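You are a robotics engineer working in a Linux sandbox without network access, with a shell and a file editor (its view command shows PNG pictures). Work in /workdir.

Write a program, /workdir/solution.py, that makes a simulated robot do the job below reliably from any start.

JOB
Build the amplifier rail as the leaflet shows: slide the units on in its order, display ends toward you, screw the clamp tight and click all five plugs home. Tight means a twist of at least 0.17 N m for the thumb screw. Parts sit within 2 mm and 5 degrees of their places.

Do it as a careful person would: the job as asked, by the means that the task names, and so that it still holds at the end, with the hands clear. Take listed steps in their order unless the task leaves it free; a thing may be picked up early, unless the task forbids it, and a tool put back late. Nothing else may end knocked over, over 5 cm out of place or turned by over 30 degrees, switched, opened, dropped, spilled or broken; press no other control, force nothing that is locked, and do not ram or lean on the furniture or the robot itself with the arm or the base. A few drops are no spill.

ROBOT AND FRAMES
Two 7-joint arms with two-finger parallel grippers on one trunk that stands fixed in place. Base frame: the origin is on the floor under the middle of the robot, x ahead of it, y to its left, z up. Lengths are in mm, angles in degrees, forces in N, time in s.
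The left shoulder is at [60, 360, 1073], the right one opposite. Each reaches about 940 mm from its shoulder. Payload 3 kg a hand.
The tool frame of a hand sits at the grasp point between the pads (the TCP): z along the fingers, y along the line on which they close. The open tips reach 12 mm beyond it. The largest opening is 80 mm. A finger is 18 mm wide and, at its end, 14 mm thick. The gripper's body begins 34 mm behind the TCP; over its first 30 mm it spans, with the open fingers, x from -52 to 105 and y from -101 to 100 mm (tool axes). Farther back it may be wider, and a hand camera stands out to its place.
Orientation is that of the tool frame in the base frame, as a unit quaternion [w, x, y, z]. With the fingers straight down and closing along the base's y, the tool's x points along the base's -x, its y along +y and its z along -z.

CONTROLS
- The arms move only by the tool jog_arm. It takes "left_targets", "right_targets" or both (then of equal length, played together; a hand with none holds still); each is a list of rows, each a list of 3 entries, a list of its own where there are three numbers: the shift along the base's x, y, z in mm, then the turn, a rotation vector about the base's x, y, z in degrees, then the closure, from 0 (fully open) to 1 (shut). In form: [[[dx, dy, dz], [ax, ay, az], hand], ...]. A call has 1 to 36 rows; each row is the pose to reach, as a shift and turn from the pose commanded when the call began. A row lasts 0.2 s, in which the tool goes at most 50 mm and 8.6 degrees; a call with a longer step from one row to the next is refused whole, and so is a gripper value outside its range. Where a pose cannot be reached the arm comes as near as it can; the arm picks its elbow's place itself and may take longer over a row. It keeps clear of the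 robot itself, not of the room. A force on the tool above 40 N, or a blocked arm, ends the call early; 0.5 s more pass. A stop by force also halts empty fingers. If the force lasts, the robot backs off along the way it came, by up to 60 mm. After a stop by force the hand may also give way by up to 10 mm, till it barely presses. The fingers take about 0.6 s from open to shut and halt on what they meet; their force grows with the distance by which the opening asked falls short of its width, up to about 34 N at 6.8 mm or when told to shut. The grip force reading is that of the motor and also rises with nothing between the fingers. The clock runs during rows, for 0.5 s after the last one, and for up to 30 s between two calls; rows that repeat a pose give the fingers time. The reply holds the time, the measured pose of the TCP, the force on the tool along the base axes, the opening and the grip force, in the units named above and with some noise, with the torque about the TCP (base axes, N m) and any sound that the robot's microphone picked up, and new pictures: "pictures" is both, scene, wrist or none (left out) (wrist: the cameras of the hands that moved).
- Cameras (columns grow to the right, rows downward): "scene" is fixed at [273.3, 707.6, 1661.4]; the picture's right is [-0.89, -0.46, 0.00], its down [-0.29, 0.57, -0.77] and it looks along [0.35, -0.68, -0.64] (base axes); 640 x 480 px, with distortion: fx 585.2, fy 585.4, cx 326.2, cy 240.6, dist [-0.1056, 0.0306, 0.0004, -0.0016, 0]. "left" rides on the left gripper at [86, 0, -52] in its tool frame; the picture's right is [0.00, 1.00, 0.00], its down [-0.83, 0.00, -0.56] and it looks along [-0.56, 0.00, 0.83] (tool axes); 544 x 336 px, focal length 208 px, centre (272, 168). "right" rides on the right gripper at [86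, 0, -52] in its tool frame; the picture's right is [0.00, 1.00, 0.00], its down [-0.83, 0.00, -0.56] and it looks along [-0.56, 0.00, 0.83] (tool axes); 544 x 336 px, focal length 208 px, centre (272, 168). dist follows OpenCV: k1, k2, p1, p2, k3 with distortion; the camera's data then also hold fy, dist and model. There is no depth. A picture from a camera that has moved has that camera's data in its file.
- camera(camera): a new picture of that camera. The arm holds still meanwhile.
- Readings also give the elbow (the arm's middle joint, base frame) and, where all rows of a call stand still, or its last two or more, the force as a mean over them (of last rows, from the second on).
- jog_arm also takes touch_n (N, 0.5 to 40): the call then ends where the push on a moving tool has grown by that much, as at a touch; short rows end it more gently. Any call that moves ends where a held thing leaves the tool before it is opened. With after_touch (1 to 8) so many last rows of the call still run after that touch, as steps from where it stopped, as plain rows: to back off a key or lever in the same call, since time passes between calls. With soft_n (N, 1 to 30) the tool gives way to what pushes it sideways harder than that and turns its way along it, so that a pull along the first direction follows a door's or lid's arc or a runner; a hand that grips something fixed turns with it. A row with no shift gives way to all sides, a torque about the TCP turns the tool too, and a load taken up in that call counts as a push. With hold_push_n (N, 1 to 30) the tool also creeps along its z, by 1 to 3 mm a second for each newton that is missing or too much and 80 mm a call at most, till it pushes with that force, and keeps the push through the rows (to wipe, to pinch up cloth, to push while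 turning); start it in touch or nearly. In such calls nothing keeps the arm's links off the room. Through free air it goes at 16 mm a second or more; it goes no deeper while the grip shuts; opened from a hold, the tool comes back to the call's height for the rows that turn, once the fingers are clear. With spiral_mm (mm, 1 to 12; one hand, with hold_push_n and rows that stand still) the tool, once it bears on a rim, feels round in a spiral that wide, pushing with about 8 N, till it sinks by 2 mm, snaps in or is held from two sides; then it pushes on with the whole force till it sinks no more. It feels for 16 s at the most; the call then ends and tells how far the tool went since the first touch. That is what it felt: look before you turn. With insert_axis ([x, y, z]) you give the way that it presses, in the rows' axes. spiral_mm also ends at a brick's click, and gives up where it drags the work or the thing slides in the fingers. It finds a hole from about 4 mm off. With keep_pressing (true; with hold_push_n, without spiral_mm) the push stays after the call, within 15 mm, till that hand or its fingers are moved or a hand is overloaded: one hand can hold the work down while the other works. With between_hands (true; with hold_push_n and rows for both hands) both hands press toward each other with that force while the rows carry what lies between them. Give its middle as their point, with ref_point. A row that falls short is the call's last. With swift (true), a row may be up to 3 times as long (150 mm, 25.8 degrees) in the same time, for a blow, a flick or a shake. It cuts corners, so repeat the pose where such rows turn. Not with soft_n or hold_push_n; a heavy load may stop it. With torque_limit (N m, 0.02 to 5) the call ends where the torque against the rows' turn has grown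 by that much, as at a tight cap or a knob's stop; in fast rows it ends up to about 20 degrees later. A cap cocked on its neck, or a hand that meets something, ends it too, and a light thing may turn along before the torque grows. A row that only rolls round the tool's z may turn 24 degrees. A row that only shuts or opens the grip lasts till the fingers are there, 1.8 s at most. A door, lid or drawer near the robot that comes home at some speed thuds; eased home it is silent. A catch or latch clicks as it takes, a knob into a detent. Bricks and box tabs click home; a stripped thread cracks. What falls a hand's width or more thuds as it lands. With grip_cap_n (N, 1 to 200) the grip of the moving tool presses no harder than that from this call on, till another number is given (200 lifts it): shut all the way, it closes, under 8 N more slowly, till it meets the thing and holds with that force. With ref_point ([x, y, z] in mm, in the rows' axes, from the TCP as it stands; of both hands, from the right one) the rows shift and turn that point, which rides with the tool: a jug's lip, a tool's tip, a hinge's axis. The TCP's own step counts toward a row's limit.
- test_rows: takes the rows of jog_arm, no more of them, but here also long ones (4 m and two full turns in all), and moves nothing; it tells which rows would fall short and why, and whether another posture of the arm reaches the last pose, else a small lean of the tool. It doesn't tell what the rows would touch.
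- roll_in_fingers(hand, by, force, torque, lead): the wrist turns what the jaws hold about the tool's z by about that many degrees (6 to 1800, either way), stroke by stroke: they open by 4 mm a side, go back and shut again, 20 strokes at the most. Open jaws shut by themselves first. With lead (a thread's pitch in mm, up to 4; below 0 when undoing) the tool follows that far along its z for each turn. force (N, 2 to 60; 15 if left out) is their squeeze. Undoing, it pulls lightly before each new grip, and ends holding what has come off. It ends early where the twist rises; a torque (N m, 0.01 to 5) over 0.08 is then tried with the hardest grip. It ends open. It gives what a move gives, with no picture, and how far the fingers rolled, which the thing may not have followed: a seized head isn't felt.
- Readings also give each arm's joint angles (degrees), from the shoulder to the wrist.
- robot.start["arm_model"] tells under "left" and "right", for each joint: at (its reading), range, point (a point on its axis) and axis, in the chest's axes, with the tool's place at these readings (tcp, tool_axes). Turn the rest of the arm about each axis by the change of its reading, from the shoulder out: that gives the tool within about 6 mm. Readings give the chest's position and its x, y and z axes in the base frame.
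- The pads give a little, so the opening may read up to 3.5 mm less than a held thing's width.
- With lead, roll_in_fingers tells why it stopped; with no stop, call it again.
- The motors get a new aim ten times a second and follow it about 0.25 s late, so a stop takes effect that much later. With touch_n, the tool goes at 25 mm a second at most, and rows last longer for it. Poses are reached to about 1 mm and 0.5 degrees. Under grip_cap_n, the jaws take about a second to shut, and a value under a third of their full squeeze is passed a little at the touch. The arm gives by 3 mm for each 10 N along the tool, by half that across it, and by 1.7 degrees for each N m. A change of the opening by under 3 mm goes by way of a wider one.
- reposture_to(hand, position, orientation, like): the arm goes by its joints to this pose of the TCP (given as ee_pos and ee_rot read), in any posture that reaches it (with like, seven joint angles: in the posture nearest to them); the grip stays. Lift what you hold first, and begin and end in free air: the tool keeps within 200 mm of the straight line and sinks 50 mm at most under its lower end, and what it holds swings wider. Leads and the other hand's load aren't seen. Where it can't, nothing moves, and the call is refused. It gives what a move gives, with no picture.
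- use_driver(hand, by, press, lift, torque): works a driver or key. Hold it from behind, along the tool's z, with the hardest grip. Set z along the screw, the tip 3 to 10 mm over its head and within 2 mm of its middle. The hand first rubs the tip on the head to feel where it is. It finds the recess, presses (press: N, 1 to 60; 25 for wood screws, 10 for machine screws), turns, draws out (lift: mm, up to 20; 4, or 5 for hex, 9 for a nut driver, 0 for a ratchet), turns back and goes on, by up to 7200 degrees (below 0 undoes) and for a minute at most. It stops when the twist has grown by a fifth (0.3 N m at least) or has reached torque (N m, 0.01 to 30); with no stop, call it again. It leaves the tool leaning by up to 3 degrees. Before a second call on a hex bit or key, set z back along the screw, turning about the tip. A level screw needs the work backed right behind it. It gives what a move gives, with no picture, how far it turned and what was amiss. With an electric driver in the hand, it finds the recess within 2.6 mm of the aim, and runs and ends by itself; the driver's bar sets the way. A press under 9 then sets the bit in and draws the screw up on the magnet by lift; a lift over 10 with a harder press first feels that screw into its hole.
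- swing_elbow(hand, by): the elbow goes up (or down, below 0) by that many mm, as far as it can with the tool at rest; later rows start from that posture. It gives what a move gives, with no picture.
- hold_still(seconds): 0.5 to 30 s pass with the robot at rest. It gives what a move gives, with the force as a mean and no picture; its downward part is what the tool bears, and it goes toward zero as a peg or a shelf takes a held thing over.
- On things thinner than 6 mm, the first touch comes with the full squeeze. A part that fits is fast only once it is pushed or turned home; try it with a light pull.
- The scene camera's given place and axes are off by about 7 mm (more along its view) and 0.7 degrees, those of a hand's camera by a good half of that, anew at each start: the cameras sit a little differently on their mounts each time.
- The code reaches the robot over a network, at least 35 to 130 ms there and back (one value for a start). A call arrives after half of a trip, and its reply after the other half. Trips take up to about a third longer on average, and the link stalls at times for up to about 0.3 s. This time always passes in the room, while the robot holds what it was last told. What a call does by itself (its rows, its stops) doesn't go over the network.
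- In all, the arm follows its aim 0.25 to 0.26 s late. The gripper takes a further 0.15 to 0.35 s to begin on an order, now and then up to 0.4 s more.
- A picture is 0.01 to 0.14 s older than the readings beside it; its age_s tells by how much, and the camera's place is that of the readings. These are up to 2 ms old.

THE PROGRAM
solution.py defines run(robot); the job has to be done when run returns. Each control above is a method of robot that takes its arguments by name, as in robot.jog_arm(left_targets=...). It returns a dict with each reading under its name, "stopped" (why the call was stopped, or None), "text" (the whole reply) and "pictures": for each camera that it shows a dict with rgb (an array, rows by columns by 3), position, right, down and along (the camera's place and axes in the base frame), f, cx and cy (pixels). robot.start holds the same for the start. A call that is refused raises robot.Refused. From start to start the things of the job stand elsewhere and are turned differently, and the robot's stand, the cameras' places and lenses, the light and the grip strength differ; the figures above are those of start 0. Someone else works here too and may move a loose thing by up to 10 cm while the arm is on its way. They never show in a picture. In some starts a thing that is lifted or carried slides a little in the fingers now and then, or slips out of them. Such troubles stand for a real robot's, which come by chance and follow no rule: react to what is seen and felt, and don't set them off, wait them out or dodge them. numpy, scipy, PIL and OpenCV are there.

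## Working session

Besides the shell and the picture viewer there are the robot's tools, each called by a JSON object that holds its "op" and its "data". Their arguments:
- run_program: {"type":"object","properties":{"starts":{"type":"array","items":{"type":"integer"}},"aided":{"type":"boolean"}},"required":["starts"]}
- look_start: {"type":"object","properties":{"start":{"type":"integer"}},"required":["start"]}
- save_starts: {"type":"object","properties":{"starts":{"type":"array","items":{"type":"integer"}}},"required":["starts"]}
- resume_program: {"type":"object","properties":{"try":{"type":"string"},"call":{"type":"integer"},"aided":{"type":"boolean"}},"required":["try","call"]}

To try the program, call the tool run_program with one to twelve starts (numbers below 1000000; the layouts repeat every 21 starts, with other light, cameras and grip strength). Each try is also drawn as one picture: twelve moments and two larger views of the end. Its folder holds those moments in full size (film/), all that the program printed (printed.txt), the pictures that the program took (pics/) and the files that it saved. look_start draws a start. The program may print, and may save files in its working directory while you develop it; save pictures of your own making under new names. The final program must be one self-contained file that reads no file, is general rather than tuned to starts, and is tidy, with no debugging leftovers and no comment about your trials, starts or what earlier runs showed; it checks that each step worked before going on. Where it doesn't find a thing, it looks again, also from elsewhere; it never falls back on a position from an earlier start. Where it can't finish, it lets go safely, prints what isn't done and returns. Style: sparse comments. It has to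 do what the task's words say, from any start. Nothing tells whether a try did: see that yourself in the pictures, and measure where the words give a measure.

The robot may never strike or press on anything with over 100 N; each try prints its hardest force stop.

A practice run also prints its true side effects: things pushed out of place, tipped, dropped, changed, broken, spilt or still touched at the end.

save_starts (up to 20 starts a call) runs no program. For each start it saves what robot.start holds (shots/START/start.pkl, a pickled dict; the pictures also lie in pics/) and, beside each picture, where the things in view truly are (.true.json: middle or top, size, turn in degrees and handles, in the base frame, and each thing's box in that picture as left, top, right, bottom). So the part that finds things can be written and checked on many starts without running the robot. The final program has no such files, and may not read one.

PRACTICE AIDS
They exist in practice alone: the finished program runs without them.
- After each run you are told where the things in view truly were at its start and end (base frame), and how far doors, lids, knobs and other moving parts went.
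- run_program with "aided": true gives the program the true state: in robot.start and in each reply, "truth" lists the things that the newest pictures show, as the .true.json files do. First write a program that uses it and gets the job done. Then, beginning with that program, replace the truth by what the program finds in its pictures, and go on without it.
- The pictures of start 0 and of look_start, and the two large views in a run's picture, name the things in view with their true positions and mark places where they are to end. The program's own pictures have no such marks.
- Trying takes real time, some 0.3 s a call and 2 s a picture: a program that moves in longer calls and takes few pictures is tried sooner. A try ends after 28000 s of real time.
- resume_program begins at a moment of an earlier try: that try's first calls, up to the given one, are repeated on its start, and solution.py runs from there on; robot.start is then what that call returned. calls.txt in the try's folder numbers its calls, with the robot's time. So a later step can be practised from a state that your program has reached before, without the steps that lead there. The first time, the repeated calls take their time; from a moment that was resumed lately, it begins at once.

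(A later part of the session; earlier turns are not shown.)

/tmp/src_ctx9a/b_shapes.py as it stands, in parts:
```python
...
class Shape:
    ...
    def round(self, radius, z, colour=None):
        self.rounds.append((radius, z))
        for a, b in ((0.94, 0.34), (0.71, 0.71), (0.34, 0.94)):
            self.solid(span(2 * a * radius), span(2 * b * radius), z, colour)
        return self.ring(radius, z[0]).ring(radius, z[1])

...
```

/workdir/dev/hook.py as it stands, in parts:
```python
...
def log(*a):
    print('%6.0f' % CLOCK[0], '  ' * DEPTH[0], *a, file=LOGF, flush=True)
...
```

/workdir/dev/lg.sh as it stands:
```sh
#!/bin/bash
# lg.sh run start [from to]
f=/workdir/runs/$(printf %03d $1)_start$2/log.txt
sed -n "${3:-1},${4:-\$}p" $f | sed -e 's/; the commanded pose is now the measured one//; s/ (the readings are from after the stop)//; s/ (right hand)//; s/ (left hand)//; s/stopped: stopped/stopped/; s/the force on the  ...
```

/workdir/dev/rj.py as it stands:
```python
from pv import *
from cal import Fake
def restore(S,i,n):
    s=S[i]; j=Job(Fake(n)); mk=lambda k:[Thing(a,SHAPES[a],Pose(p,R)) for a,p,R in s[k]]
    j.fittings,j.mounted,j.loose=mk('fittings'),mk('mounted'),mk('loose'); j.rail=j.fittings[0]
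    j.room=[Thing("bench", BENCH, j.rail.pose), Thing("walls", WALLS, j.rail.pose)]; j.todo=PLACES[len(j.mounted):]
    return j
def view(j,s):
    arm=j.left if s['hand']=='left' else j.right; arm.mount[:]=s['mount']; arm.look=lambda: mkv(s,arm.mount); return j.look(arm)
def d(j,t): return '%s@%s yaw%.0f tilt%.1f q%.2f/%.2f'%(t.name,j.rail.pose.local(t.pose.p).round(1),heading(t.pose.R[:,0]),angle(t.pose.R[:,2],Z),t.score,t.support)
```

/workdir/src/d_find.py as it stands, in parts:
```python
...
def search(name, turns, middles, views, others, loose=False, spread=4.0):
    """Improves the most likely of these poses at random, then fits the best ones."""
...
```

{"op": "run_program", "data": {"starts": [102,1003,1005,1010,1013,1019,1020,1021,1023,1025,1027,1028]}}

```text
start 102: the program ran to its end; ended at 1158 s after 527 calls; force stops 0; side effects: none; picture: runs/032_start102/film.png
truly, at the start (base frame, mm): gateway unit middle [715.0, -371.0, 758.0], turned 98.0 degrees; rail amplifier middle [842.0, -132.0, 759.0], turned 7.0 degrees; rail amplifier middle [639.0, -202.0, 759.0], turned -162.0 degrees; rail amplifier middle [701.0, -533.0, 759.0], turned -117.0 degrees; rail amplifier middle [652.0, -277.0, 759.0], turned -98.0 degrees; end unit middle [848.0, -388.0, 758.0], turned -93.0 degrees; end clamp middle [648.0, -460.0, 750.0], turned -79.0 degrees; terminal plug middle [687.0, -39.0, 752.0], turned 139.0 degrees; amplifier plug middle [867.0, 15.0, 752.0], turned 160.0 degrees; amplifier plug middle [755.0, -31.0, 745.0], turned 58.0 degrees; amplifier plug middle [689.0, -190.0, 752.0], turned -57.0 degrees; amplifier plug middle [671.0, 12.0, 752.0], turned 75.0 degrees; thumb screw middle [857.0, 85.0, 748.0],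 turned -26.0 degrees; door middle [-1.0, -616.0, 999.0], turned to 0.0 degrees (shut 0.0, open 100.0)
truly, at the end (base frame, mm): gateway unit middle [775.0, -100.0, 773.0], turned -90.0 degrees; rail amplifier middle [775.0, -118.0, 774.0], turned -90.0 degrees; rail amplifier middle [775.0, -130.0, 774.0], turned -90.0 degrees; rail amplifier middle [775.0, -142.0, 774.0], turned -90.0 degrees; rail amplifier middle [775.0, -154.0, 774.0], turned -90.0 degrees; end unit middle [775.0, -166.0, 773.0], turned -90.0 degrees; end clamp middle [775.0, -182.0, 765.0], turned 91.0 degrees; terminal plug middle [798.0, -100.0, 795.0], turned -90.0 degrees; amplifier plug middle [798.0, -154.0, 795.0], turned -89.0 degrees; amplifier plug middle [799.0, -130.0, 795.0], turned 90.0 degrees; amplifier plug middle [798.0, -118.0, 795.0], turned 90.0 degrees; amplifier plug middle [798.0, -142.0, 795.0], turned 91.0 degrees; thumb screw middle [775.0, -181.0, 782.0], turned -34.0 degrees; amplifier rail leaflet middle [995.0, -128.0, 873.0], turned -89.0 degrees
truly, parts that move: door turns from 0 (shut) to 100 (open) degrees: 0 at the start, 0 to 0 on the way, 0 at the end
The rail is built.
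sim 1158 s, real 1880 s, cpu 157 s, 79 pics

start 1003: the program ran to its end; ended at 1311 s after 630 calls; force stops 0; side effects: none; picture: runs/032_start1003/film.png
truly, at the start (base frame, mm): gateway unit middle [776.0, -452.0, 758.0], turned -66.0 degrees; rail amplifier middle [651.0, -280.0, 759.0], turned 160.0 degrees; rail amplifier middle [574.0, -419.0, 759.0], turned -115.0 degrees; rail amplifier middle [625.0, -535.0, 759.0], turned 24.0 degrees; rail amplifier middle [592.0, -83.0, 759.0], turned -118.0 degrees; end unit middle [869.0, -512.0, 758.0], turned -165.0 degrees; end clamp middle [636.0, -203.0, 750.0], turned -89.0 degrees; terminal plug middle [649.0, 175.0, 752.0], turned 41.0 degrees; amplifier plug middle [635.0, -23.0, 752.0], turned -118.0 degrees; amplifier plug middle [840.0, 97.0, 752.0], turned -25.0 degrees; amplifier plug middle [588.0, -145.0, 752.0], turned 26.0 degrees; amplifier plug middle [864.0, 31.0, 745.0], turned 47.0 degrees; thumb screw middle [762.0, -341.0, 748.0], turned -52.0 degrees; plug board middle [751.0, 61.0, 753.0], turned -90.0 degrees; amplifier rail leaflet middle [965.0, -172.0, 873.0], turned -93.0 degrees
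truly, at the end (base frame, mm): gateway unit middle [725.0, -100.0, 773.0], turned -90.0 degrees; rail amplifier middle [725.0, -118.0, 774.0], turned -90.0 degrees; rail amplifier middle [725.0, -130.0, 774.0], turned -90.0 degrees; rail amplifier middle [725.0, -142.0, 774.0], turned -90.0 degrees; rail amplifier middle [725.0, -154.0, 774.0], turned -90.0 degrees; end unit middle [725.0, -166.0, 773.0], turned -90.0 degrees; end clamp middle [725.0, -181.0, 765.0], turned -90.0 degrees; terminal plug middle [749.0, -100.0, 795.0], turned 90.0 degrees; amplifier plug middle [748.0, -154.0, 795.0], turned -90.0 degrees; amplifier plug middle [749.0, -118.0, 795.0], turned -90.0 degrees; amplifier plug middle [748.0, -142.0, 795.0], turned 90.0 degrees; amplifier plug middle [749.0, -130.0, 795.0], turned -90.0 degrees; thumb screw middle [725.0, -181.0, 782.0], turned 107.0 degrees; blue work shorts middle [673.0, 615.0, 743.0]; amplifier rail leaflet middle [965.0, -172.0, 873.0], turned -93.0 degrees
Trying again: stopped in row 7 (right hand): the held thing left the tool
Trying again: the white plug is not where it was
Trying again: the white plug is not where it was
Trying again: stopped in row 3 (right hand): the force on the tool changed by as much as was asked
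The rail is built.
sim 1311 s, real 2316 s, cpu 180 s, 99 pics

start 1005: the program ran to its end; ended at 1346 s after 659 calls; force stops 0; side effects: none; picture: runs/032_start1005/film.png
truly, at the start (base frame, mm): gateway unit middle [715.0, -371.0, 758.0], turned 98.0 degrees; rail amplifier middle [842.0, -132.0, 759.0], turned 7.0 degrees; rail amplifier middle [639.0, -202.0, 759.0], turned -162.0 degrees; rail amplifier middle [701.0, -533.0, 759.0], turned -117.0 degrees; rail amplifier middle [652.0, -277.0, 759.0], turned -98.0 degrees; end unit middle [848.0, -388.0, 758.0], turned -93.0 degrees; end clamp middle [648.0, -460.0, 750.0], turned -79.0 degrees; terminal plug middle [687.0, -39.0, 752.0], turned 139.0 degrees; amplifier plug middle [867.0, 15.0, 752.0], turned 160.0 degrees; amplifier plug middle [755.0, -31.0, 745.0], turned 58.0 degrees; amplifier plug middle [689.0, -190.0, 752.0], turned -57.0 degrees; amplifier plug middle [671.0, 12.0, 752.0], turned 75.0 degrees; thumb screw middle [857.0, 85.0, 748.0], turned -26.0 degrees; plug board middle [765.0, 52.0, 753.0], turned -90.0 degrees
truly, at the end (base frame, mm): gateway unit middle [775.0, -101.0, 773.0], turned -90.0 degrees; rail amplifier middle [775.0, -119.0, 774.0], turned -91.0 degrees; rail amplifier middle [775.0, -131.0, 774.0], turned -91.0 degrees; rail amplifier middle [775.0, -143.0, 774.0], turned -91.0 degrees; rail amplifier middle [775.0, -155.0, 774.0], turned -91.0 degrees; end unit middle [775.0, -167.0, 773.0], turned -91.0 degrees; end clamp middle [775.0, -182.0, 765.0], turned -91.0 degrees; terminal plug middle [798.0, -101.0, 795.0], turned 90.0 degrees; amplifier plug middle [798.0, -155.0, 795.0], turned -91.0 degrees; amplifier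 plug middle [798.0, -131.0, 795.0], turned 89.0 degrees; amplifier plug middle [798.0, -119.0, 795.0], turned 90.0 degrees; amplifier plug middle [798.0, -143.0, 795.0], turned 90.0 degrees; thumb screw middle [775.0, -181.0, 782.0], turned 170.0 degrees; amplifier rail leaflet middle [997.0, -128.0, 873.0], turned -89.0 degrees
Trying again: the green plug may lie the other way round
Trying again: stopped in row 4 (left hand): the held thing left the tool
Trying again: stopped in row 3 (left hand): the force on the tool changed by as much as was asked
Trying again: stopped in row 3 (left hand): the force on the tool changed by as much as was asked
Trying again: the screw has turned in the fingers
Trying again: the screw is not where it was
The rail is built.
sim 1346 s, real 2131 s, cpu 173 s, 111 pics

start 1010: the program ran to its end; ended at 1331 s after 598 calls; force stops 0; side effects: none; picture: runs/032_start1010/film.png
truly, at the start (base frame, mm): gateway unit middle [835.0, -383.0, 758.0], turned 87.0 degrees; rail amplifier middle [674.0, -266.0, 759.0], turned 113.0 degrees; rail amplifier middle [651.0, -74.0, 759.0], turned 97.0 degrees; rail amplifier middle [682.0, -152.0, 759.0], turned 116.0 degrees; rail amplifier middle [685.0, -376.0, 759.0], turned -106.0 degrees; end unit middle [838.0, -228.0, 758.0], turned 12.0 degrees; end clamp middle [725.0, -530.0, 750.0], turned 0.0 degrees; terminal plug middle [764.0, 218.0, 752.0], turned 26.0 degrees; amplifier plug middle [852.0, 74.0, 752.0], turned -14.0 degrees; amplifier plug middle [663.0, -21.0, 752.0], turned 89.0 degrees; amplifier plug middle [860.0, -35.0, 752.0], turned -88.0 degrees; amplifier plug middle [745.0, -174.0, 758.0], turned -71.0 degrees; thumb screw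 middle [658.0, 35.0, 751.0], turned -115.0 degrees; plug board middle [715.0, 104.0, 753.0], turned -100.0 degrees
truly, at the end (base frame, mm): gateway unit middle [775.0, -50.0, 773.0], turned -90.0 degrees; rail amplifier middle [775.0, -68.0, 774.0], turned -90.0 degrees; rail amplifier middle [775.0, -80.0, 774.0], turned -90.0 degrees; rail amplifier middle [775.0, -92.0, 774.0], turned -90.0 degrees; rail amplifier middle [775.0, -104.0, 774.0], turned -90.0 degrees; end unit middle [775.0, -116.0, 773.0], turned -90.0 degrees; end clamp middle [775.0, -131.0, 765.0], turned -90.0 degrees; terminal plug middle [798.0, -50.0, 795.0], turned 90.0 degrees; amplifier plug middle [798.0, -104.0, 795.0], turned 90.0 degrees; amplifier plug middle [798.0, -92.0, 795.0], turned 90.0 degrees; amplifier plug middle [798.0, -68.0, 795.0], turned -90.0 degrees; amplifier plug middle [798.0, -80.0, 795.0], turned -90.0 degrees; thumb screw middle [775.0, -131.0, 782.0], turned -29.0 degrees
Trying again: no free way for the arm
Trying again: there is no room to put the clamp down
Trying again: there is no room to put the clamp down
Trying again: there is no room to put the clamp down
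Trying again: there is no room to put the clamp down
Trying again: there is no room to put the clamp down
Trying again: the screw is not where it was
The rail is built.
sim 1331 s, real 2345 s, cpu 224 s, 87 pics

start 1013: the program ran to its end; ended at 1201 s after 558 calls; force stops 0; side effects: none; picture: runs/032_start1013/film.png
truly, at the start (base frame, mm): gateway unit middle [619.0, -457.0, 758.0], turned 48.0 degrees; rail amplifier middle [607.0, -199.0, 759.0], turned 83.0 degrees; rail amplifier middle [940.0, -487.0, 759.0], turned 166.0 degrees; rail amplifier middle [644.0, -341.0, 759.0], turned -65.0 degrees; rail amplifier middle [616.0, -271.0, 759.0], turned 154.0 degrees; end unit middle [739.0, -352.0, 758.0], turned -66.0 degrees; end clamp middle [693.0, -513.0, 750.0], turned 4.0 degrees; terminal plug middle [724.0, -220.0, 769.0], turned -108.0 degrees; amplifier plug middle [812.0, 56.0, 752.0], turned 68.0 degrees; amplifier plug middle [629.0, 106.0, 752.0], turned -166.0 degrees; amplifier plug middle [764.0, 156.0, 752.0], turned -43.0 degrees; amplifier plug middle [607.0, 8.0, 752.0], turned 179.0 degrees; thumb screw middle [774.0, -285.0, 748.0], turned 60.0 degrees; plug board middle [715.0, 52.0, 753.0], turned -90.0 degrees; amplifier rail leaflet middle [959.0, -111.0, 873.0], turned -91.0 degrees
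truly, at the end (base frame, mm): gateway unit middle [725.0, -100.0, 773.0], turned -90.0 degrees; rail amplifier middle [725.0, -118.0, 774.0], turned -90.0 degrees; rail amplifier middle [725.0, -130.0, 774.0], turned -90.0 degrees; rail amplifier middle [725.0, -142.0, 774.0], turned -90.0 degrees; rail amplifier middle [725.0, -154.0, 774.0], turned -90.0 degrees; end unit middle [725.0, -166.0, 773.0], turned -90.0 degrees; end clamp middle [725.0, -181.0, 765.0], turned 90.0 degrees; terminal plug middle [749.0, -100.0, 795.0], turned -90.0 degrees; amplifier plug middle [749.0, -142.0, 795.0], turned -90.0 degrees; amplifier plug middle [748.0, -130.0, 795.0], turned -90.0 degrees; amplifier plug middle [748.0, -118.0, 795.0], turned 90.0 degrees; amplifier plug middle [749.0, -154.0, 795.0], turned -90.0 degrees; thumb screw middle [725.0, -181.0, 782.0], turned 134.0 degrees
Trying again: stopped in row 8 (right hand): the held thing left the tool
Trying again: the blue amplifier has slid in the fingers
Trying again: the red amplifier is not where it was
Trying again: the clamp is not between the fingers
The rail is built.
sim 1201 s, real 1998 s, cpu 171 s, 87 pics

start 1019: the program ran to its end; ended at 1138 s after 517 calls; force stops 0; side effects: none; picture: runs/032_start1019/film.png
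truly, at the start (base frame, mm): gateway unit middle [583.0, -355.0, 758.0], turned 85.0 degrees; rail amplifier middle [563.0, -263.0, 759.0], turned 127.0 degrees; rail amplifier middle [674.0, -577.0, 759.0], turned -96.0 degrees; rail amplifier middle [672.0, -491.0, 759.0], turned 51.0 degrees; rail amplifier middle [784.0, -552.0, 759.0], turned 82.0 degrees; end unit middle [726.0, -375.0, 758.0], turned 9.0 degrees; end clamp middle [560.0, -464.0, 750.0], turned -122.0 degrees; terminal plug middle [755.0, 136.0, 752.0], turned 130.0 degrees; amplifier plug middle [701.0, -44.0, 752.0], turned 38.0 degrees; amplifier plug middle [609.0, -11.0, 752.0], turned 107.0 degrees; amplifier plug middle [684.0, -166.0, 758.0], turned 127.0 degrees; amplifier plug middle [622.0, -165.0, 752.0], turned -173.0 degrees; thumb screw middle [587.0, -74.0, 748.0], turned 31.0 degrees; plug board middle [764.0, -6.0, 753.0], turned -85.0 degrees
truly, at the end (base frame, mm): gateway unit middle [725.0, -150.0, 773.0], turned -90.0 degrees; rail amplifier middle [725.0, -168.0, 774.0], turned -90.0 degrees; rail amplifier middle [725.0, -180.0, 774.0], turned -90.0 degrees; rail amplifier middle [725.0, -192.0, 774.0], turned -90.0 degrees; rail amplifier middle [725.0, -204.0, 774.0], turned -90.0 degrees; end unit middle [725.0, -216.0, 773.0], turned -90.0 degrees; end clamp middle [725.0, -231.0, 765.0], turned 90.0 degrees; terminal plug middle [748.0, -150.0, 795.0], turned 91.0 degrees; amplifier plug middle [749.0, -192.0, 795.0], turned 90.0 degrees; amplifier plug middle [748.0, -180.0, 795.0], turned -90.0 degrees; amplifier plug middle [749.0, -168.0, 795.0], turned 90.0 degrees; amplifier plug middle [749.0, -204.0, 795.0], turned -90.0 degrees; thumb screw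 middle [725.0, -231.0, 782.0], turned -69.0 degrees; amplifier rail leaflet middle [964.0, -318.0, 873.0], turned -90.0 degrees
Trying again: the white plug may lie the other way round
Trying again: the green plug may lie the other way round
The rail is built.
sim 1138 s, real 1948 s, cpu 169 s, 83 pics

start 1020: the program ran to its end; ended at 1066 s after 491 calls; force stops 0; side effects: none; picture: runs/032_start1020/film.png
truly, at the start (base frame, mm): gateway unit middle [577.0, -93.0, 758.0], turned 3.0 degrees; rail amplifier middle [699.0, -413.0, 759.0], turned 85.0 degrees; rail amplifier middle [868.0, -442.0, 759.0], turned -3.0 degrees; rail amplifier middle [722.0, -543.0, 759.0], turned -77.0 degrees; rail amplifier middle [633.0, -301.0, 759.0], turned 58.0 degrees; end unit middle [609.0, -522.0, 758.0], turned 84.0 degrees; end clamp middle [613.0, -173.0, 750.0], turned -121.0 degrees; terminal plug middle [814.0, -54.0, 752.0], turned -48.0 degrees; amplifier plug middle [752.0, 149.0, 752.0], turned 113.0 degrees; amplifier plug middle [560.0, -234.0, 752.0], turned -12.0 degrees; amplifier plug middle [623.0, -239.0, 752.0], turned 48.0 degrees; amplifier plug middle [632.0, 25.0, 752.0], turned 88.0 degrees; thumb screw middle [626.0, 195.0, 748.0], turned -84.0 degrees; plug board middle [715.0, 52.0, 753.0], turned -90.0 degrees
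truly, at the end (base frame, mm): gateway unit middle [725.0, -100.0, 773.0], turned -90.0 degrees; rail amplifier middle [725.0, -118.0, 774.0], turned -90.0 degrees; rail amplifier middle [725.0, -130.0, 774.0], turned -90.0 degrees; rail amplifier middle [725.0, -142.0, 774.0], turned -90.0 degrees; rail amplifier middle [725.0, -154.0, 774.0], turned -90.0 degrees; end unit middle [725.0, -166.0, 773.0], turned -90.0 degrees; end clamp middle [725.0, -181.0, 765.0], turned -90.0 degrees; terminal plug middle [748.0, -100.0, 795.0], turned 90.0 degrees; amplifier plug middle [748.0, -118.0, 795.0], turned 90.0 degrees; amplifier plug middle [748.0, -142.0, 795.0], turned 90.0 degrees; amplifier plug middle [748.0, -154.0, 795.0], turned 90.0 degrees; amplifier plug middle [748.0, -130.0, 795.0], turned -90.0 degrees; thumb screw middle [725.0, -181.0, 782.0], turned 106.0 degrees; blue work shorts middle [673.0, 615.0, 743.0]; amplifier rail leaflet middle [970.0, -162.0, 873.0], turned -92.0 degrees
The rail is built.
sim 1066 s, real 1873 s, cpu 145 s, 73 pics

start 1021: the program ran to its end; ended at 1394 s after 654 calls; force stops 0; side effects: none; picture: runs/032_start1021/film.png
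truly, at the start (base frame, mm): gateway unit middle [584.0, -341.0, 758.0], turned 116.0 degrees; rail amplifier middle [612.0, -630.0, 759.0], turned -166.0 degrees; rail amplifier middle [838.0, -532.0, 759.0], turned 154.0 degrees; rail amplifier middle [617.0, -436.0, 759.0], turned 176.0 degrees; rail amplifier middle [799.0, -231.0, 759.0], turned -18.0 degrees; end unit middle [615.0, -259.0, 758.0], turned -99.0 degrees; end clamp middle [700.0, -505.0, 750.0], turned -65.0 degrees; terminal plug middle [571.0, -136.0, 752.0], turned -66.0 degrees; amplifier plug middle [605.0, -220.0, 752.0], turned 24.0 degrees; amplifier plug middle [758.0, -191.0, 758.0], turned -166.0 degrees; amplifier plug middle [736.0, -362.0, 745.0], turned 168.0 degrees; amplifier plug middle [692.0, -277.0, 758.0], turned 48.0 degrees; thumb screw middle [815.0, 71.0, 748.0], turned -151.0 degrees; plug board middle [715.0, 2.0, 753.0], turned -90.0 degrees
truly, at the end (base frame, mm): gateway unit middle [725.0, -150.0, 773.0], turned -90.0 degrees; rail amplifier middle [725.0, -168.0, 774.0], turned -90.0 degrees; rail amplifier middle [725.0, -180.0, 774.0], turned -90.0 degrees; rail amplifier middle [725.0, -192.0, 774.0], turned -90.0 degrees; rail amplifier middle [725.0, -204.0, 774.0], turned -90.0 degrees; end unit middle [725.0, -217.0, 773.0], turned -90.0 degrees; end clamp middle [725.0, -232.0, 765.0], turned 90.0 degrees; terminal plug middle [571.0, -136.0, 752.0], turned -66.0 degrees; amplifier plug middle [748.0, -204.0, 795.0], turned 90.0 degrees; amplifier plug middle [749.0, -192.0, 795.0], turned -90.0 degrees; amplifier plug middle [748.0, -180.0, 795.0], turned -90.0 degrees; amplifier plug middle [573.0, 57.0, 752.0], turned 120.0 degrees; thumb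 screw middle [725.0, -231.0, 782.0], turned -108.0 degrees; plug board middle [715.0, 2.0, 753.0], turned -90.0 degrees; amplifier rail leaflet middle [953.0, -246.0, 873.0], turned -94.0 degrees
Trying again: stopped in row 11 (right hand): the held thing left the tool
Trying again: the white plug may lie the other way round
Trying again: stopped in row 17 (right hand): the held thing left the tool
Trying again: stopped in row 4 (right hand): the force on the tool changed by as much as was asked
Trying again: the white plug may lie the other way round
Trying again: no free way for the arm
Trying again: no free way for the arm
Trying again: no free way for the arm
Trying again: no free way for the arm
Trying again: no free way for the arm
Trying again: no free way for the arm
Trying again: no free way for the arm
Trying again: no free way for the arm
Trying again: no free way for the arm
Trying again: no free way for the arm
Trying again: no free way for the arm
Gave up: no free way for the arm
Not done: white plug in the blue amplifier, green plug in the gateway
sim 1394 s, real 2101 s, cpu 182 s, 106 pics

start 1023: the program ran to its end; ended at 1070 s after 507 calls; force stops 0; side effects: none; picture: runs/032_start1023/film.png
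truly, at the start (base frame, mm): gateway unit middle [718.0, -486.0, 758.0], turned 103.0 degrees; rail amplifier middle [601.0, -310.0, 759.0], turned 91.0 degrees; rail amplifier middle [642.0, -193.0, 759.0], turned 9.0 degrees; rail amplifier middle [622.0, -265.0, 759.0], turned -66.0 degrees; rail amplifier middle [616.0, -90.0, 759.0], turned 10.0 degrees; end unit middle [643.0, -372.0, 758.0], turned -116.0 degrees; end clamp middle [802.0, -291.0, 750.0], turned 28.0 degrees; terminal plug middle [806.0, 150.0, 752.0], turned 155.0 degrees; amplifier plug middle [812.0, -66.0, 752.0], turned 20.0 degrees; amplifier plug middle [603.0, -189.0, 752.0], turned -80.0 degrees; amplifier plug middle [579.0, -140.0, 752.0], turned -136.0 degrees; amplifier plug middle [792.0, -73.0, 745.0], turned -13.0 degrees; thumb screw middle [623.0, -9.0, 748.0], turned -80.0 degrees; plug board middle [715.0, 52.0, 753.0], turned -90.0 degrees
truly, at the end (base frame, mm): gateway unit middle [725.0, -100.0, 773.0], turned -90.0 degrees; rail amplifier middle [725.0, -118.0, 774.0], turned -90.0 degrees; rail amplifier middle [725.0, -130.0, 774.0], turned -90.0 degrees; rail amplifier middle [725.0, -142.0, 774.0], turned -90.0 degrees; rail amplifier middle [725.0, -154.0, 774.0], turned -90.0 degrees; end unit middle [725.0, -167.0, 773.0], turned -90.0 degrees; end clamp middle [725.0, -182.0, 765.0], turned -90.0 degrees; terminal plug middle [748.0, -100.0, 795.0], turned 90.0 degrees; amplifier plug middle [749.0, -155.0, 795.0], turned 90.0 degrees; amplifier plug middle [748.0, -118.0, 795.0], turned -91.0 degrees; amplifier plug middle [748.0, -143.0, 795.0], turned -89.0 degrees; amplifier plug middle [748.0, -130.0, 795.0], turned 90.0 degrees; thumb screw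 middle [725.0, -181.0, 782.0], turned 109.0 degrees
Trying again: the white plug may lie the other way round
The rail is built.
sim 1070 s, real 1738 s, cpu 143 s, 78 pics

start 1025: the program ran to its end; ended at 1225 s after 592 calls; force stops 0; side effects: none; picture: runs/032_start1025/film.png
truly, at the start (base frame, mm): gateway unit middle [815.0, -389.0, 758.0], turned -140.0 degrees; rail amplifier middle [704.0, -73.0, 759.0], turned -30.0 degrees; rail amplifier middle [733.0, -413.0, 759.0], turned -31.0 degrees; rail amplifier middle [723.0, -235.0, 759.0], turned -79.0 degrees; rail amplifier middle [614.0, -300.0, 759.0], turned -104.0 degrees; end unit middle [734.0, -501.0, 758.0], turned -65.0 degrees; end clamp middle [645.0, -106.0, 750.0], turned 180.0 degrees; terminal plug middle [833.0, 4.0, 752.0], turned 130.0 degrees; amplifier plug middle [659.0, 179.0, 752.0], turned 89.0 degrees; amplifier plug middle [777.0, 185.0, 752.0], turned 76.0 degrees; amplifier plug middle [854.0, 73.0, 752.0], turned -138.0 degrees; amplifier plug middle [629.0, 50.0, 752.0], turned 140.0 degrees; thumb screw middle [631.0, 127.0, 749.0], turned 55.0 degrees; plug board middle [765.0, 102.0, 753.0], turned -90.0 degrees
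truly, at the end (base frame, mm): gateway unit middle [775.0, -50.0, 773.0], turned -90.0 degrees; rail amplifier middle [775.0, -68.0, 774.0], turned -90.0 degrees; rail amplifier middle [775.0, -80.0, 774.0], turned -90.0 degrees; rail amplifier middle [775.0, -92.0, 774.0], turned -90.0 degrees; rail amplifier middle [775.0, -104.0, 774.0], turned -90.0 degrees; end unit middle [775.0, -116.0, 773.0], turned -90.0 degrees; end clamp middle [775.0, -131.0, 765.0], turned -90.0 degrees; terminal plug middle [798.0, -50.0, 795.0], turned 91.0 degrees; amplifier plug middle [798.0, -69.0, 795.0], turned 90.0 degrees; amplifier plug middle [798.0, -81.0, 795.0], turned -91.0 degrees; amplifier plug middle [799.0, -104.0, 795.0], turned -90.0 degrees; amplifier plug middle [798.0, -92.0, 795.0], turned -90.0 degrees; thumb screw middle [775.0, -131.0, 782.0], turned 41.0 degrees; amplifier rail leaflet middle [1006.0, -170.0, 873.0], turned -83.0 degrees
Trying again: the green plug may lie the other way round
Trying again: the green plug may lie the other way round
Trying again: the screw is not where it was
Trying again: stopped in row 4 (right hand): the force on the tool changed by as much as was asked
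The rail is built.
sim 1225 s, real 1985 s, cpu 158 s, 92 pics

start 1027: the program ran to its end; ended at 1188 s after 558 calls; force stops 0; side effects: none; picture: runs/032_start1027/film.png
truly, at the start (base frame, mm): gateway unit middle [783.0, -608.0, 758.0], turned 124.0 degrees; rail amplifier middle [741.0, -431.0, 759.0], turned -21.0 degrees; rail amplifier middle [622.0, -335.0, 759.0], turned 84.0 degrees; rail amplifier middle [568.0, -588.0, 759.0], turned -31.0 degrees; rail amplifier middle [797.0, -463.0, 759.0], turned 13.0 degrees; end unit middle [730.0, -346.0, 758.0], turned 69.0 degrees; end clamp middle [718.0, -518.0, 750.0], turned -69.0 degrees; terminal plug middle [741.0, -95.0, 752.0], turned -173.0 degrees; amplifier plug middle [646.0, -76.0, 752.0], turned -38.0 degrees; amplifier plug middle [750.0, 80.0, 752.0], turned -95.0 degrees; amplifier plug middle [613.0, 88.0, 752.0], turned -78.0 degrees; amplifier plug middle [819.0, -160.0, 745.0], turned -47.0 degrees; thumb screw middle [791.0, -79.0, 748.0], turned 140.0 degrees; plug board middle [715.0, 2.0, 753.0], turned -90.0 degrees
truly, at the end (base frame, mm): gateway unit middle [725.0, -150.0, 773.0], turned -90.0 degrees; rail amplifier middle [725.0, -168.0, 774.0], turned -90.0 degrees; rail amplifier middle [725.0, -180.0, 774.0], turned -90.0 degrees; rail amplifier middle [725.0, -192.0, 774.0], turned -90.0 degrees; rail amplifier middle [725.0, -204.0, 774.0], turned -90.0 degrees; end unit middle [725.0, -216.0, 773.0], turned -90.0 degrees; end clamp middle [725.0, -231.0, 765.0], turned -90.0 degrees; terminal plug middle [748.0, -150.0, 795.0], turned -90.0 degrees; amplifier plug middle [749.0, -204.0, 795.0], turned 90.0 degrees; amplifier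 plug middle [748.0, -180.0, 795.0], turned 89.0 degrees; amplifier plug middle [748.0, -168.0, 796.0], turned -90.0 degrees; amplifier plug middle [748.0, -192.0, 795.0], turned 90.0 degrees; thumb screw middle [725.0, -231.0, 782.0], turned 162.0 degrees; amplifier rail leaflet middle [945.0, -280.0, 873.0], turned -88.0 degrees; blue work shorts middle [673.0, 565.0, 743.0]
Trying again: stopped in row 3 (right hand): the force on the tool changed by as much as was asked
The rail is built.
sim 1188 s, real 1918 s, cpu 153 s, 82 pics

start 1028: the program ran to its end; ended at 1181 s after 565 calls; force stops 0; side effects: none; picture: runs/032_start1028/film.png
truly, at the start (base frame, mm): gateway unit middle [627.0, -184.0, 758.0], turned -91.0 degrees; rail amplifier middle [760.0, -411.0, 759.0], turned 110.0 degrees; rail amplifier middle [613.0, -347.0, 759.0], turned 89.0 degrees; rail amplifier middle [694.0, -493.0, 759.0], turned 33.0 degrees; rail amplifier middle [726.0, -327.0, 759.0], turned -5.0 degrees; end unit middle [595.0, -414.0, 758.0], turned -143.0 degrees; end clamp middle [938.0, -450.0, 750.0], turned -80.0 degrees; terminal plug middle [623.0, -136.0, 752.0], turned 180.0 degrees; amplifier plug middle [560.0, -119.0, 752.0], turned 159.0 degrees; amplifier plug middle [601.0, 114.0, 752.0], turned 51.0 degrees; amplifier plug middle [567.0, -54.0, 752.0], turned -55.0 degrees; amplifier plug middle [667.0, -128.0, 752.0], turned -111.0 degrees; thumb screw middle [779.0, 33.0, 748.0], turned 177.0 degrees; plug board middle [669.0, 61.0, 753.0], turned -57.0 degrees
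truly, at the end (base frame, mm): gateway unit middle [725.0, -100.0, 773.0], turned -90.0 degrees; rail amplifier middle [725.0, -118.0, 774.0], turned -90.0 degrees; rail amplifier middle [725.0, -130.0, 774.0], turned -90.0 degrees; rail amplifier middle [725.0, -142.0, 774.0], turned -90.0 degrees; rail amplifier middle [725.0, -154.0, 774.0], turned -90.0 degrees; end unit middle [725.0, -166.0, 773.0], turned -90.0 degrees; end clamp middle [725.0, -181.0, 765.0], turned 90.0 degrees; terminal plug middle [748.0, -100.0, 795.0], turned -90.0 degrees; amplifier plug middle [749.0, -130.0, 795.0], turned 90.0 degrees; amplifier plug middle [748.0, -118.0, 795.0], turned 90.0 degrees; amplifier plug middle [748.0, -142.0, 795.0], turned 89.0 degrees; amplifier plug middle [748.0, -154.0, 795.0], turned 89.0 degrees; thumb screw middle [725.0, -181.0, 782.0], turned 108.0 degrees; blue work shorts middle [673.0, 615.0, 743.0]
Trying again: stopped in row 21 (right hand): the held thing left the tool
Trying again: stopped in row 4 (right hand): the force on the tool changed by as much as was asked
The rail is built.
sim 1181 s, real 2052 s, cpu 168 s, 86 pics
```

```bash
cd /workdir; for s in 1003 1025 1027 1028; do echo == $s; W=200 dev/lg.sh 32 $s | grep -n -m1 -B9 -A1 -E '!! stopped in row [0-9]*: touch' ; done
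```

```text
== 1003
478- 1185 = None w 17.3 F [-0.1 0. 0.1] 0s
479- 1192 pic 89
480- 1192 = view white plug@[29.6 22.7 86.5] yaw90 tilt0 q0.62/0.53 grip[5.3 0. 22.4] z[0.01 -0. -1.] w18 w 17.3 1s
481- 1192 = None [725.7 -87.32 740.] -89.98 0s
482- 1192 over_hole white plug in the blue amplifier 180
483- 1196 pic 90
484- 1196 = view white plug@[31. 24.3 74.9] yaw90 tilt1 q0.62/0.52 grip[5.3 0. 22.3] z[-0. -0. -1.] w18 w 17.3 1s
485- 1196 = None [725.63 -87.51 740.] -89.99 0s
486- 1201 > r [25.3 23.4 81.7] load [30.6 23.4 59.4] F [0.2 0.1 0.3] w 17.3 elbow 203.3 | stopped in row 3: touch
487: 1201 !! stopped in row 3: touch
488- 1201 !! stopped in row 3: touch
== 1025
365- 966 = None w 17.2 F [0.4 0.6 1.5] 0s
366- 975 pic 72
367- 975 = view white plug@[55. 24.1 82.6] yaw-90 tilt2 q0.57/0.56 grip[-3.8 0.2 24.5] z[0.04 0. -1.] w18 w 16.9 1s
368- 975 = None [775.4 -37.42 740.] -89.98 0s
369- 975 over_hole white plug in the yellow amplifier 0
370- 978 pic 73
371- 978 = view white plug@[53.8 23.6 76.] yaw-90 tilt2 q0.57/0.52 grip[-3.8 0.2 24.4] z[0.01 -0. -1.] w18 w 16.9 1s
372- 978 = None [775.47 -37.3 740.] -89.99 0s
373- 984 > r [51.3 24.8 82.9] load [55.2 24.5 58.5] F [0.2 -0.5 -0.2] w 16.9 elbow 234.5 | stopped in row 4: touch
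374: 984 !! stopped in row 4: touch
375- 984 !! stopped in row 4: touch
== 1027
379- 1059 = None w 17.3 F [0.9 -0.4 -1.] 0s
380- 1066 pic 72
381- 1066 = view white plug@[30.8 21.3 85.7] yaw-90 tilt1 q0.58/0.62 grip[-5. -0.1 23.9] z[0.01 -0. -1.] w18 w 17.3 1s
382- 1066 = None [724.83 -138.26 740.] -90.02 0s
383- 1066 over_hole white plug in the blue amplifier 0
384- 1071 pic 73
385- 1071 = view white plug@[30.5 22.9 75.2] yaw-90 tilt2 q0.58/0.57 grip[-5. -0. 23.9] z[0.04 0. -1.] w18 w 17.0 1s
386- 1071 = None [724.78 -138.42 740.] -90.00 0s
387- 1076 > r [25.2 22.8 82.5] load [30.2 22.8 58.6] F [0.7 0.3 1.3] w 17.0 elbow 179.1 | stopped in row 3: touch
388: 1076 !! stopped in row 3: touch
389- 1076 !! stopped in row 3: touch
== 1028
385- 982 = None w 17.6 F [-0.1 0.2 -0.4] 0s
386- 989 pic 70
387- 989 = view white plug@[43.2 22.2 85.2] yaw-90 tilt1 q0.62/0.64 grip[-5.4 -0. 22.8] z[-0.01 -0. -1.] w18 w 17.6 1s
388- 989 = None [724.75 -87.92 740.] -90.00 0s
389- 989 over_hole white plug in the red amplifier 0
390- 993 pic 71
391- 993 = view white plug@[42.6 22.1 76.] yaw-90 tilt1 q0.62/0.58 grip[-5.5 -0. 22.7] z[0.01 -0. -1.] w18 w 17.6 1s
392- 993 = None [724.6 -87.95 740.] -90.02 0s
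393- 998 > r [36.4 23.9 80.6] load [41.8 24. 57.9] F [0.9 -0.2 -0.8] w 17.6 elbow 222.0 | stopped in row 4: touch
394: 998 !! stopped in row 4: touch
395- 998 !! stopped in row 4: touch
```

```bash
cd /workdir; W=200 dev/lg.sh 32 1021 | grep -n -m1 -B30 -A25 -E '!! no free way' ; grep -n ELBOW runs/032_start1021/log.txt | cut -c1-250
```

```text
513- 1325 = [left, grip[0. 11.4 27.3] z[0. -0.82 -0.57] w10, pose[-195. -150. -0.]] 2s
514- 1325 hover left white plug@[-196.7 -150.2 9.] yaw180 tilt90 q0.00/0.00 grip[0. 11.4 27.3] z[0. -0.82 -0.57] w10 3
515- 1339 pic 101
516- 1339 seen white plug@[-195.8 -149.3 9.] yaw179 tilt90 q0.38/0.57
517- 1339 = [white plug@[-195.8 -149.3 9.] yaw179 tilt90 q0.38/0.57, view] 1s
518- 1339 views_of [575.1 58.16 749.] 2
519- 1342 pic 102
520- 1346 ELBOW left predicted [298. 382. 1295.] is [310.5 394.7 1284.8] [158. -38. -124. 115. -41. 50. 68.] [155. -41. -120. 114. -46. 53. 71.]
521- 1346 pic 103
522- 1346 = [view, view] 1s
523- 1346 !! the white plug may lie the other way round
524- 1346 recover the white plug may lie the other way round
525- 1346 plug_in white plug in the blue amplifier
526- 1346 plan_shift white plug@[-196.9 -149.3 9.] yaw180 tilt90 q0.00/0.00 3
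527- 1346 = [left, grip[-0. 11.4 27.3] z[0. -0.82 -0.57] w10, pose[-195. -150. -0.]] 1s
528- 1346 hover left white plug@[-196.9 -149.3 9.] yaw180 tilt90 q0.00/0.00 grip[-0. 11.4 27.3] z[0. -0.82 -0.57] w10 3
529- 1354 pic 104
530- 1354 seen white plug@[-195.2 -149.3 9.] yaw180 tilt90 q0.37/0.54
531- 1354 = [white plug@[-195.2 -149.3 9.] yaw180 tilt90 q0.37/0.54, view] 1s
532- 1354 grasp left white plug@[-195.2 -149.3 9.] yaw180 tilt90 q0.00/0.00 grip[-0. 11.4 27.3] z[0. -0.82 -0.57] w10
533- 1364 = None w 9.6 F [-0.1 -0.5 0.6] 0s
534- 1365 put_down left pose[-195. -150. -0.]
535- 1368 tuck 35
536- 1369 = None elbow [-709.5 -415.2 330.1] 0s
537- 1373 tuck 35
538- 1375 = None elbow [-546.2 -360.3 439.] 0s
539- 1379 pic 105
540- 1379 = view white plug@[-194.4 -149.4 40.3] yaw120 tilt0 q0.00/0.49 grip[0.6 12.6 26.2] z[0. -0.82 -0.58] w10 w 9.6 1s
541- 1384 > l [-188.6 -161.7 26.] load [-194.3 -150.4 -0.2] F [0.2 0.4 0.7] w 9.6 elbow -520.8 | stopped in row 9: touch
542- 1388 hover right white plug@[-194.3 -150.4 12.] yaw120 tilt0 q0.00/0.00 grip[-5. 0. 23.3] z[0. 0. -1.] w18 3
543: 1388 !! no free way for the arm
544- 1388 !! no free way for the arm
545- 1388 recover no free way for the arm
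546- 1388 plug_in white plug in the blue amplifier
547- 1388 hover right white plug@[-194.3 -150.4 12.] yaw120 tilt0 q0.00/0.00 grip[-5. 0. 23.3] z[0. 0. -1.] w18 3
548- 1388 !! no free way for the arm
549- 1388 !! no free way for the arm
550- 1388 recover no free way for the arm
551- 1388 plug_in white plug in the blue amplifier
552- 1388 hover right white plug@[-194.3 -150.4 12.] yaw120 tilt0 q0.00/0.00 grip[-5. 0. 23.3] z[0. 0. -1.] w18 3
553- 1388 !! no free way for the arm
554- 1388 !! no free way for the arm
555- 1388 recover no free way for the arm
556- 1388 recover no free way for the arm
557- 1388 plug_in white plug in the blue amplifier
558- 1388 hover right white plug@[-194.3 -150.4 12.] yaw120 tilt0 q0.00/0.00 grip[-5. 0. 23.3] z[0. 0. -1.] w18 3
559- 1388 !! no free way for the arm
560- 1388 !! no free way for the arm
561- 1388 recover no free way for the arm
562- 1388 plug_in white plug in the blue amplifier
563- 1388 hover right white plug@[-194.3 -150.4 12.] yaw120 tilt0 q0.00/0.00 grip[-5. 0. 23.3] z[0. 0. -1.] w18 3
564- 1388 !! no free way for the arm
565- 1388 !! no free way for the arm
566- 1388 recover no free way for the arm
567- 1388 plug_in white plug in the blue amplifier
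568- 1388 hover right white plug@[-194.3 -150.4 12.] yaw120 tilt0 q0.00/0.00 grip[-5. 0. 23.3] z[0. 0. -1.] w18 3
578:  1346      ELBOW left predicted [ 298.  382. 1295.] is [ 310.5  394.7 1284.8] [ 158.  -38. -124.  115.  -41.   50.   68.] [ 155.  -41. -120.  114.  -46.   53.   71.]
```

```bash
cd /workdir; W=200 dev/lg.sh 32 1010 | grep -n -m1 -B14 -A45 -E '!! no free way' | cut -c1-170; cat dev/t28.py | cut -c1-200
```

```text
262- 628 pic 49
263- 628 = None [774.66 -38.22 740.] -89.90 0s
264- 628 seen_in end unit on the rail [view]
265- 628 = end unit@[78.4 -0.3 32.7] yaw-90 tilt1 q0.34/0.79 0s
266- 628 = 0.0 0s
267- 628 slide_on clamp on the rail
268- 628 hover right clamp@[492.2 -49.8 10.] yaw-180 tilt0 q0.82/0.57 grip[-5. 0. 17.] z[0. 0. -1.] w50 3
269- 632 tuck 35
270- 633 = None elbow [126.4 -465.5 416.4] 0s
271- 644 pic 50
272- 644 seen clamp@[491.7 -50.6 10.] yaw-180 tilt0 q0.84/0.67
273- 644 = [clamp@[491.7 -50.6 10.] yaw-180 tilt0 q0.84/0.67, view] 1s
274- 644 grasp right clamp@[491.7 -50.6 10.] yaw-180 tilt0 q0.82/0.57 grip[-5. 0. 17.] z[0. 0. -1.] w50
275- 653 = None w 49.4 F [0. -0.3 -0.2] 0s
276: 655 !! no free way for the arm
277- 655 recover no free way for the arm
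278- 658 put_away right
279- 658 !! there is no room to put the clamp down
280- 658 !! there is no room to put the clamp down
281- 658 recover there is no room to put the clamp down
282- 669 put_away right
283- 669 !! there is no room to put the clamp down
284- 669 !! there is no room to put the clamp down
285- 669 recover there is no room to put the clamp down
286- 682 put_away right
287- 682 !! there is no room to put the clamp down
288- 682 !! there is no room to put the clamp down
289- 682 recover there is no room to put the clamp down
290- 693 put_away right
291- 693 !! there is no room to put the clamp down
292- 693 !! there is no room to put the clamp down
293- 693 recover there is no room to put the clamp down
294- 706 put_away right
295- 706 !! there is no room to put the clamp down
296- 706 !! there is no room to put the clamp down
297- 706 recover there is no room to put the clamp down
298- 716 put_away right
299- 718 tuck 35
300- 719 = None elbow [320.7 -465.4 541.1] 0s
301- 733 > r [391.8 -47.8 16.7] load [389.4 -44.9 0.2] F [0.2 0.1 0.5] w 49.4 elbow 222.0 | stopped in row 9: touch
302- 736 slide_on clamp on the rail
303- 736 hover right clamp@[389.4 -44.9 10.] yaw40 tilt0 q0.00/0.00 grip[-5. 0. 17.] z[0. 0. -1.] w50 3
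304- 742 pic 51
305- 742 seen clamp@[389.3 -43.9 10.] yaw40 tilt0 q0.88/0.68
306- 742 = [clamp@[389.3 -43.9 10.] yaw40 tilt0 q0.88/0.68, view] 0s
307- 742 grasp right clamp@[389.3 -43.9 10.] yaw40 tilt0 q0.00/0.00 grip[-5. 0. 17.] z[0. 0. -1.] w50
308- 752 = None w 49.5 F [0.3 0.2 -0.5] 0s
309- 758 pic 52
310- 758 = view clamp@[148.1 0.9 48.3] yaw90 tilt0 q0.00/0.72 grip[-5.1 0.8 16.5] z[0.01 -0. -1.] w50 w 49.5 0s
311- 758 = None [775.32 -37.96 740.] -89.92 0s
312- 758 set_on clamp on the rail 180
313- 763 > r [149.2 -0.6 32.2] load [144.2 0.1 15.7] F [-0.4 0.4 0.3] w 49.5 elbow 171.8 | stopped in row 11: touch
314- 764 slide clamp on the rail
315- 772 > r [97.6 -1. 32.4] load [92.7 -0.2 15.9] F [-0.2 -1. 1.3] w 49.5 elbow 163.2 | stopped in row 23: touch
316- 776 confirm clamp on the rail
317- 776 pic 53
318- 776 = None [775.31 -38.28 740.] -89.97 0s
319- 776 seen_in clamp on the rail [view]
320- 776 = clamp@[92.5 -0.2 25.2] yaw-90 tilt0 q0.64/0.71 0s
321- 776 = 0.0 0s
from rj import *
import time,sys
def why(j,part,margin=0.5,kinds=None):
    for ways in kinds or (grips,rough_grips):
      t0=time.time(); G=ways(part); t1=time.time()-t0
      for arm in (j.left,j.right):
        c=Counter(); t0=time.time()
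        for g in G:
            tool=part.pose*g.pose; th=j.around(part)
            if not arm.reaches(tool): c['reach']+=1; continue
            b=in_the_way(arm.pieces(tool,g.opening(margin)),th,.5,.35)
            if b: c[b.name]+=1
            elif not g.fits(arm,part.pose,th,margin): c['fits']+=1
            else: c['ok lean%d'%round(angle(tool.R[:,2],-Z))]+=1
        print(' ',ways.__name__,arm.side,len(G),dict(c),'%.1f %.1f'%(t1,time.time()-t0))
def plans(j,part):
    for margin,ways in EFFORTS:
        t0=time.time(); p=j.plan_shift(part,margin,ways(part))
        print(margin,ways.__name__,p and (p[0].side,p[1].pose.p.round(1),round(angle((part.pose*p[1].pose).R[:,2],-Z)),round(p[1].width),j.rail.pose.local(p[2].p).round()),'%.0fs'%(time.time()-t0))
if __name__=='__main__':
  for st,i,xy in ((53,65,(-94,-24)),(58,72,(-118,140)),(58,71,(-118,140))):
    S=shots(29,st); j=restore(S,i,st); j.right.home=j.rail.pose*Pose([350,-90,190],pointing(90))
    part=min(j.loose,key=lambda p:np.linalg.norm(j.rail.pose.local(p.middle)[:2]-xy)); print(st,d(j,part))
    if np.linalg.norm(j.rail.pose.local(part.middle)[:2]-xy)<20: why(j,part); plans(j,part)
```

```bash
cd /workdir; cat > dev/t43.py <<'E'
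import re,glob,numpy as np
X={'teal':66.5,'yellow':54.4,'red':42.4,'blue':30.3,'gateway':12.2}
rows=[]
for f in sorted(glob.glob('/workdir/runs/03[0-9]_start*/log.txt')):
    out=[];feel=0
    for l in open(f):
        m=re.search(r'over_hole \w+ plug in the (\w+)',l)
        if m: x=X[m[1]]; feel=0
        if ' feel_in' in l: feel=1
        if 'heard' in l and 'snap' in l:
            p=[list(map(float,a.split())) for a in re.findall(r'\[([-\d. ]+)\]',l)[:3]]
            out.append((p[1][0]-x,p[1][1]-23,p[1][2]-43,*p[2],feel))
    a=np.array(out); rows+=out
    print(f.split('/')[3],'dx',a[:,0].round(1),'Fx',a[:,3].round(0),'dy',a[:,1].round(1),'feel',a[:,6].astype(int))
a=np.array(rows); print(a.mean(0).round(2),a.std(0).round(2)); 
for k in (0,1): b=a[a[:,6]==k]; print(k,len(b),b.mean(0).round(2),b.std(0).round(2))
E
python dev/t43.py | cut -c1-170
```

```text
030_start20 dx [-0.9  0.1 -1.1 -0.4 -0.9] Fx [-3. -3. -3. -4. -3.] dy [1.  1.5 2.  1.2 2.1] feel [0 0 0 0 0]
030_start33 dx [ 0.1  0.  -0.4 -1.2  0.1] Fx [-3. -0. -4. -2. -2.] dy [1.3 1.9 2.  1.3 1.1] feel [0 1 0 0 0]
030_start34 dx [-0.3 -0.9  0.  -0.1 -0.1] Fx [-6. -4. -5. -4. -6.] dy [1.3 1.3 1.1 1.3 1.1] feel [0 0 0 0 0]
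030_start36 dx [-0.2  0.1 -0.4 -0.1 -0.1] Fx [-7. -6. -8. -6. -4.] dy [1.1 0.9 1.  0.8 0.9] feel [0 0 0 0 0]
030_start38 dx [-0.2  0.1 -0.2 -0.2  0.8] Fx [-3. -5. -1.  1. -1.] dy [0.7 1.2 0.3 0.6 0.7] feel [0 0 1 1 1]
030_start40 dx [-1.7 -0.3 -0.7 -1.3 -0.9] Fx [-3. -2. -6. -0. -8.] dy [0.9 1.5 1.  1.  1.7] feel [0 0 0 1 1]
030_start74 dx [0.8 0.  0.  0.5 0.5] Fx [-1. -5. -0. -1. -0.] dy [1.4 2.  1.  1.4 1.5] feel [1 0 1 1 1]
030_start79 dx [-1.1 -0.5 -1.  -0.2 -1. ] Fx [-3. -3. -4. -6. -2.] dy [1.  1.6 1.5 1.2 0.8] feel [0 0 0 0 0]
031_start84 dx [-0.8 -0.4 -0.3 -0.3 -0.5] Fx [-4. -2. -8. -7. -6.] dy [1.1 0.9 1.4 0.7 0.4] feel [0 0 0 0 0]
031_start85 dx [-0.8  0.1  0.4  0.2  0.6] Fx [-3. -1. -6. -3. -3.] dy [0.8 1.  0.6 1.1 1.2] feel [0 0 0 0 0]
031_start86 dx [-1.4 -0.1 -0.3  0.7 -1.9] Fx [-8. -3. -7. -6.  0.] dy [1.6 1.5 1.8 1.3 1.3] feel [0 0 0 0 0]
031_start87 dx [ 0.4 -0.4  0.6 -0.3 -0.2] Fx [-4. -7.  0. -4. -2.] dy [1.1 1.1 0.1 1.4 0.8] feel [0 0 1 0 0]
031_start88 dx [-0.2  0.1 -0.1 -0.1 -0.2] Fx [-1. -3. -3. -3.  0.] dy [1.1 1.1 1.  1.6 1.3] feel [1 0 0 0 0]
031_start89 dx [-0.9 -0.4 -0.8 -1.4 -0.4] Fx [-4. -5. -4. -4. -4.] dy [1.3 1.3 1.  2.  1.1] feel [0 0 0 0 0]
031_start90 dx [-0.6  0.1 -0.1  0.3 -1.1] Fx [-4. -1. -5. -4. -2.] dy [1.4 0.6 0.8 1.2 1. ] feel [0 1 0 0 0]
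031_start91 dx [-0.9 -1.1 -1.1  0.  -0.6] Fx [ 0. -2. -2. -5. -2.] dy [0.5 1.1 1.  0.8 0.7] feel [1 0 0 0 0]
031_start92 dx [-0.7 -0.9 -0.3 -0.9 -1.6] Fx [-6. -1. -1. -8. -6.] dy [ 0.4 -0.1  0.1  0.6  0.6] feel [0 1 1 0 0]
031_start93 dx [-0.2 -0.1  0.4  0.   0.4] Fx [-4.  0. -8. -1. -7.] dy [0.6 0.1 1.3 0.8 0.8] feel [0 1 0 1 0]
031_start94 dx [ 0.5 -0.4  0.4 -0.6  0. ] Fx [-5. -4. -8. -4. -6.] dy [1.1 1.3 1.7 0.3 1.3] feel [0 0 0 0 0]
031_start98 dx [-0.2  0.4  0.  -0.2  0. ] Fx [-2. -2. -5. -6. -5.] dy [0.2 1.  1.2 0.9 0.9] feel [1 0 0 0 0]
032_start1003 dx [-1.  -0.8 -1.  -0.5 -0.8] Fx [-2. -3.  0. -1. -4.] dy [0.1 0.8 0.6 0.2 0.6] feel [1 0 1 1 0]
032_start1005 dx [ 0.3 -0.5 -0.5 -0.3  0.4] Fx [-3. -4. -1. -6.  0.] dy [ 1.2  1.1  0.6  0.8 -0.7] feel [0 0 0 0 1]
032_start1010 dx [-1.4 -1.4 -1.   0.  -0.1] Fx [-1. -0. -3.  0. -2.] dy [1.6 1.2 1.4 1.2 0.3] feel [0 1 0 1 1]
032_start1013 dx [-0.5 -0.4  1.7  1.3  0.5] Fx [-3. -6. -1. -1. -6.] dy [ 0.9  1.4  0.1 -0.3  0.6] feel [0 0 1 1 0]
032_start1019 dx [-1.3 -0.8 -0.2 -0.5 -0.6] Fx [-5. -5. -1. -6. -2.] dy [1.1 1.1 0.1 0.9 0.6] feel [0 0 1 0 0]
032_start102 dx [-0.8  0.1 -0.5 -0.3 -0.5] Fx [-3. -4. -1. -0. -3.] dy [1.3 1.6 1.1 1.4 1. ] feel [0 0 0 0 0]
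032_start1020 dx [-0.7 -0.6 -0.7 -0.2 -0.6] Fx [-2. -3.  0. -3. -4.] dy [1.9 1.8 1.2 1.9 1.5] feel [0 0 1 0 0]
032_start1021 dx [-0.1 -0.4 -0.3] Fx [-5. -8. -6.] dy [0.8 1.3 0.5] feel [0 0 0]
032_start1023 dx [-0.2  0.8 -0.1 -0.9 -0.2] Fx [-1.  0. -3. -4. -1.] dy [1.7 1.4 1.6 1.6 1.1] feel [1 1 0 0 1]
032_start1025 dx [-0.8  0.1  0.8  0.8  0.4] Fx [-6. -2. -1. -1. -0.] dy [ 0.8  0.7  0.4 -0.2  0. ] feel [0 0 1 1 1]
032_start1027 dx [-0.2 -0.4 -1.   0.4 -0.7] Fx [-6. -6. -2. -0. -1.] dy [1.9 1.1 1.6 1.  1.3] feel [0 0 0 1 0]
032_start1028 dx [-0.1 -1.1 -0.5 -0.6 -0.8] Fx [-4. -3. -6. -3. -5.] dy [1.2 1.6 1.8 1.3 0.7] feel [0 0 0 0 0]
[-3.200e-01  1.040e+00  1.000e-02 -3.370e+00 -1.680e+00  1.228e+01
  2.300e-01] [0.59 0.5  0.44 2.26 1.81 6.1  0.42]
0 121 [-0.41  1.16 -0.09 -4.14 -2.1  15.43  0.  ] [0.51 0.39 0.37 1.89 1.77 1.78 0.  ]
1 37 [-0.02  0.66  0.37 -0.86 -0.3   1.98  1.  ] [0.7  0.63 0.44 1.39 1.12 3.2  0.  ]
```

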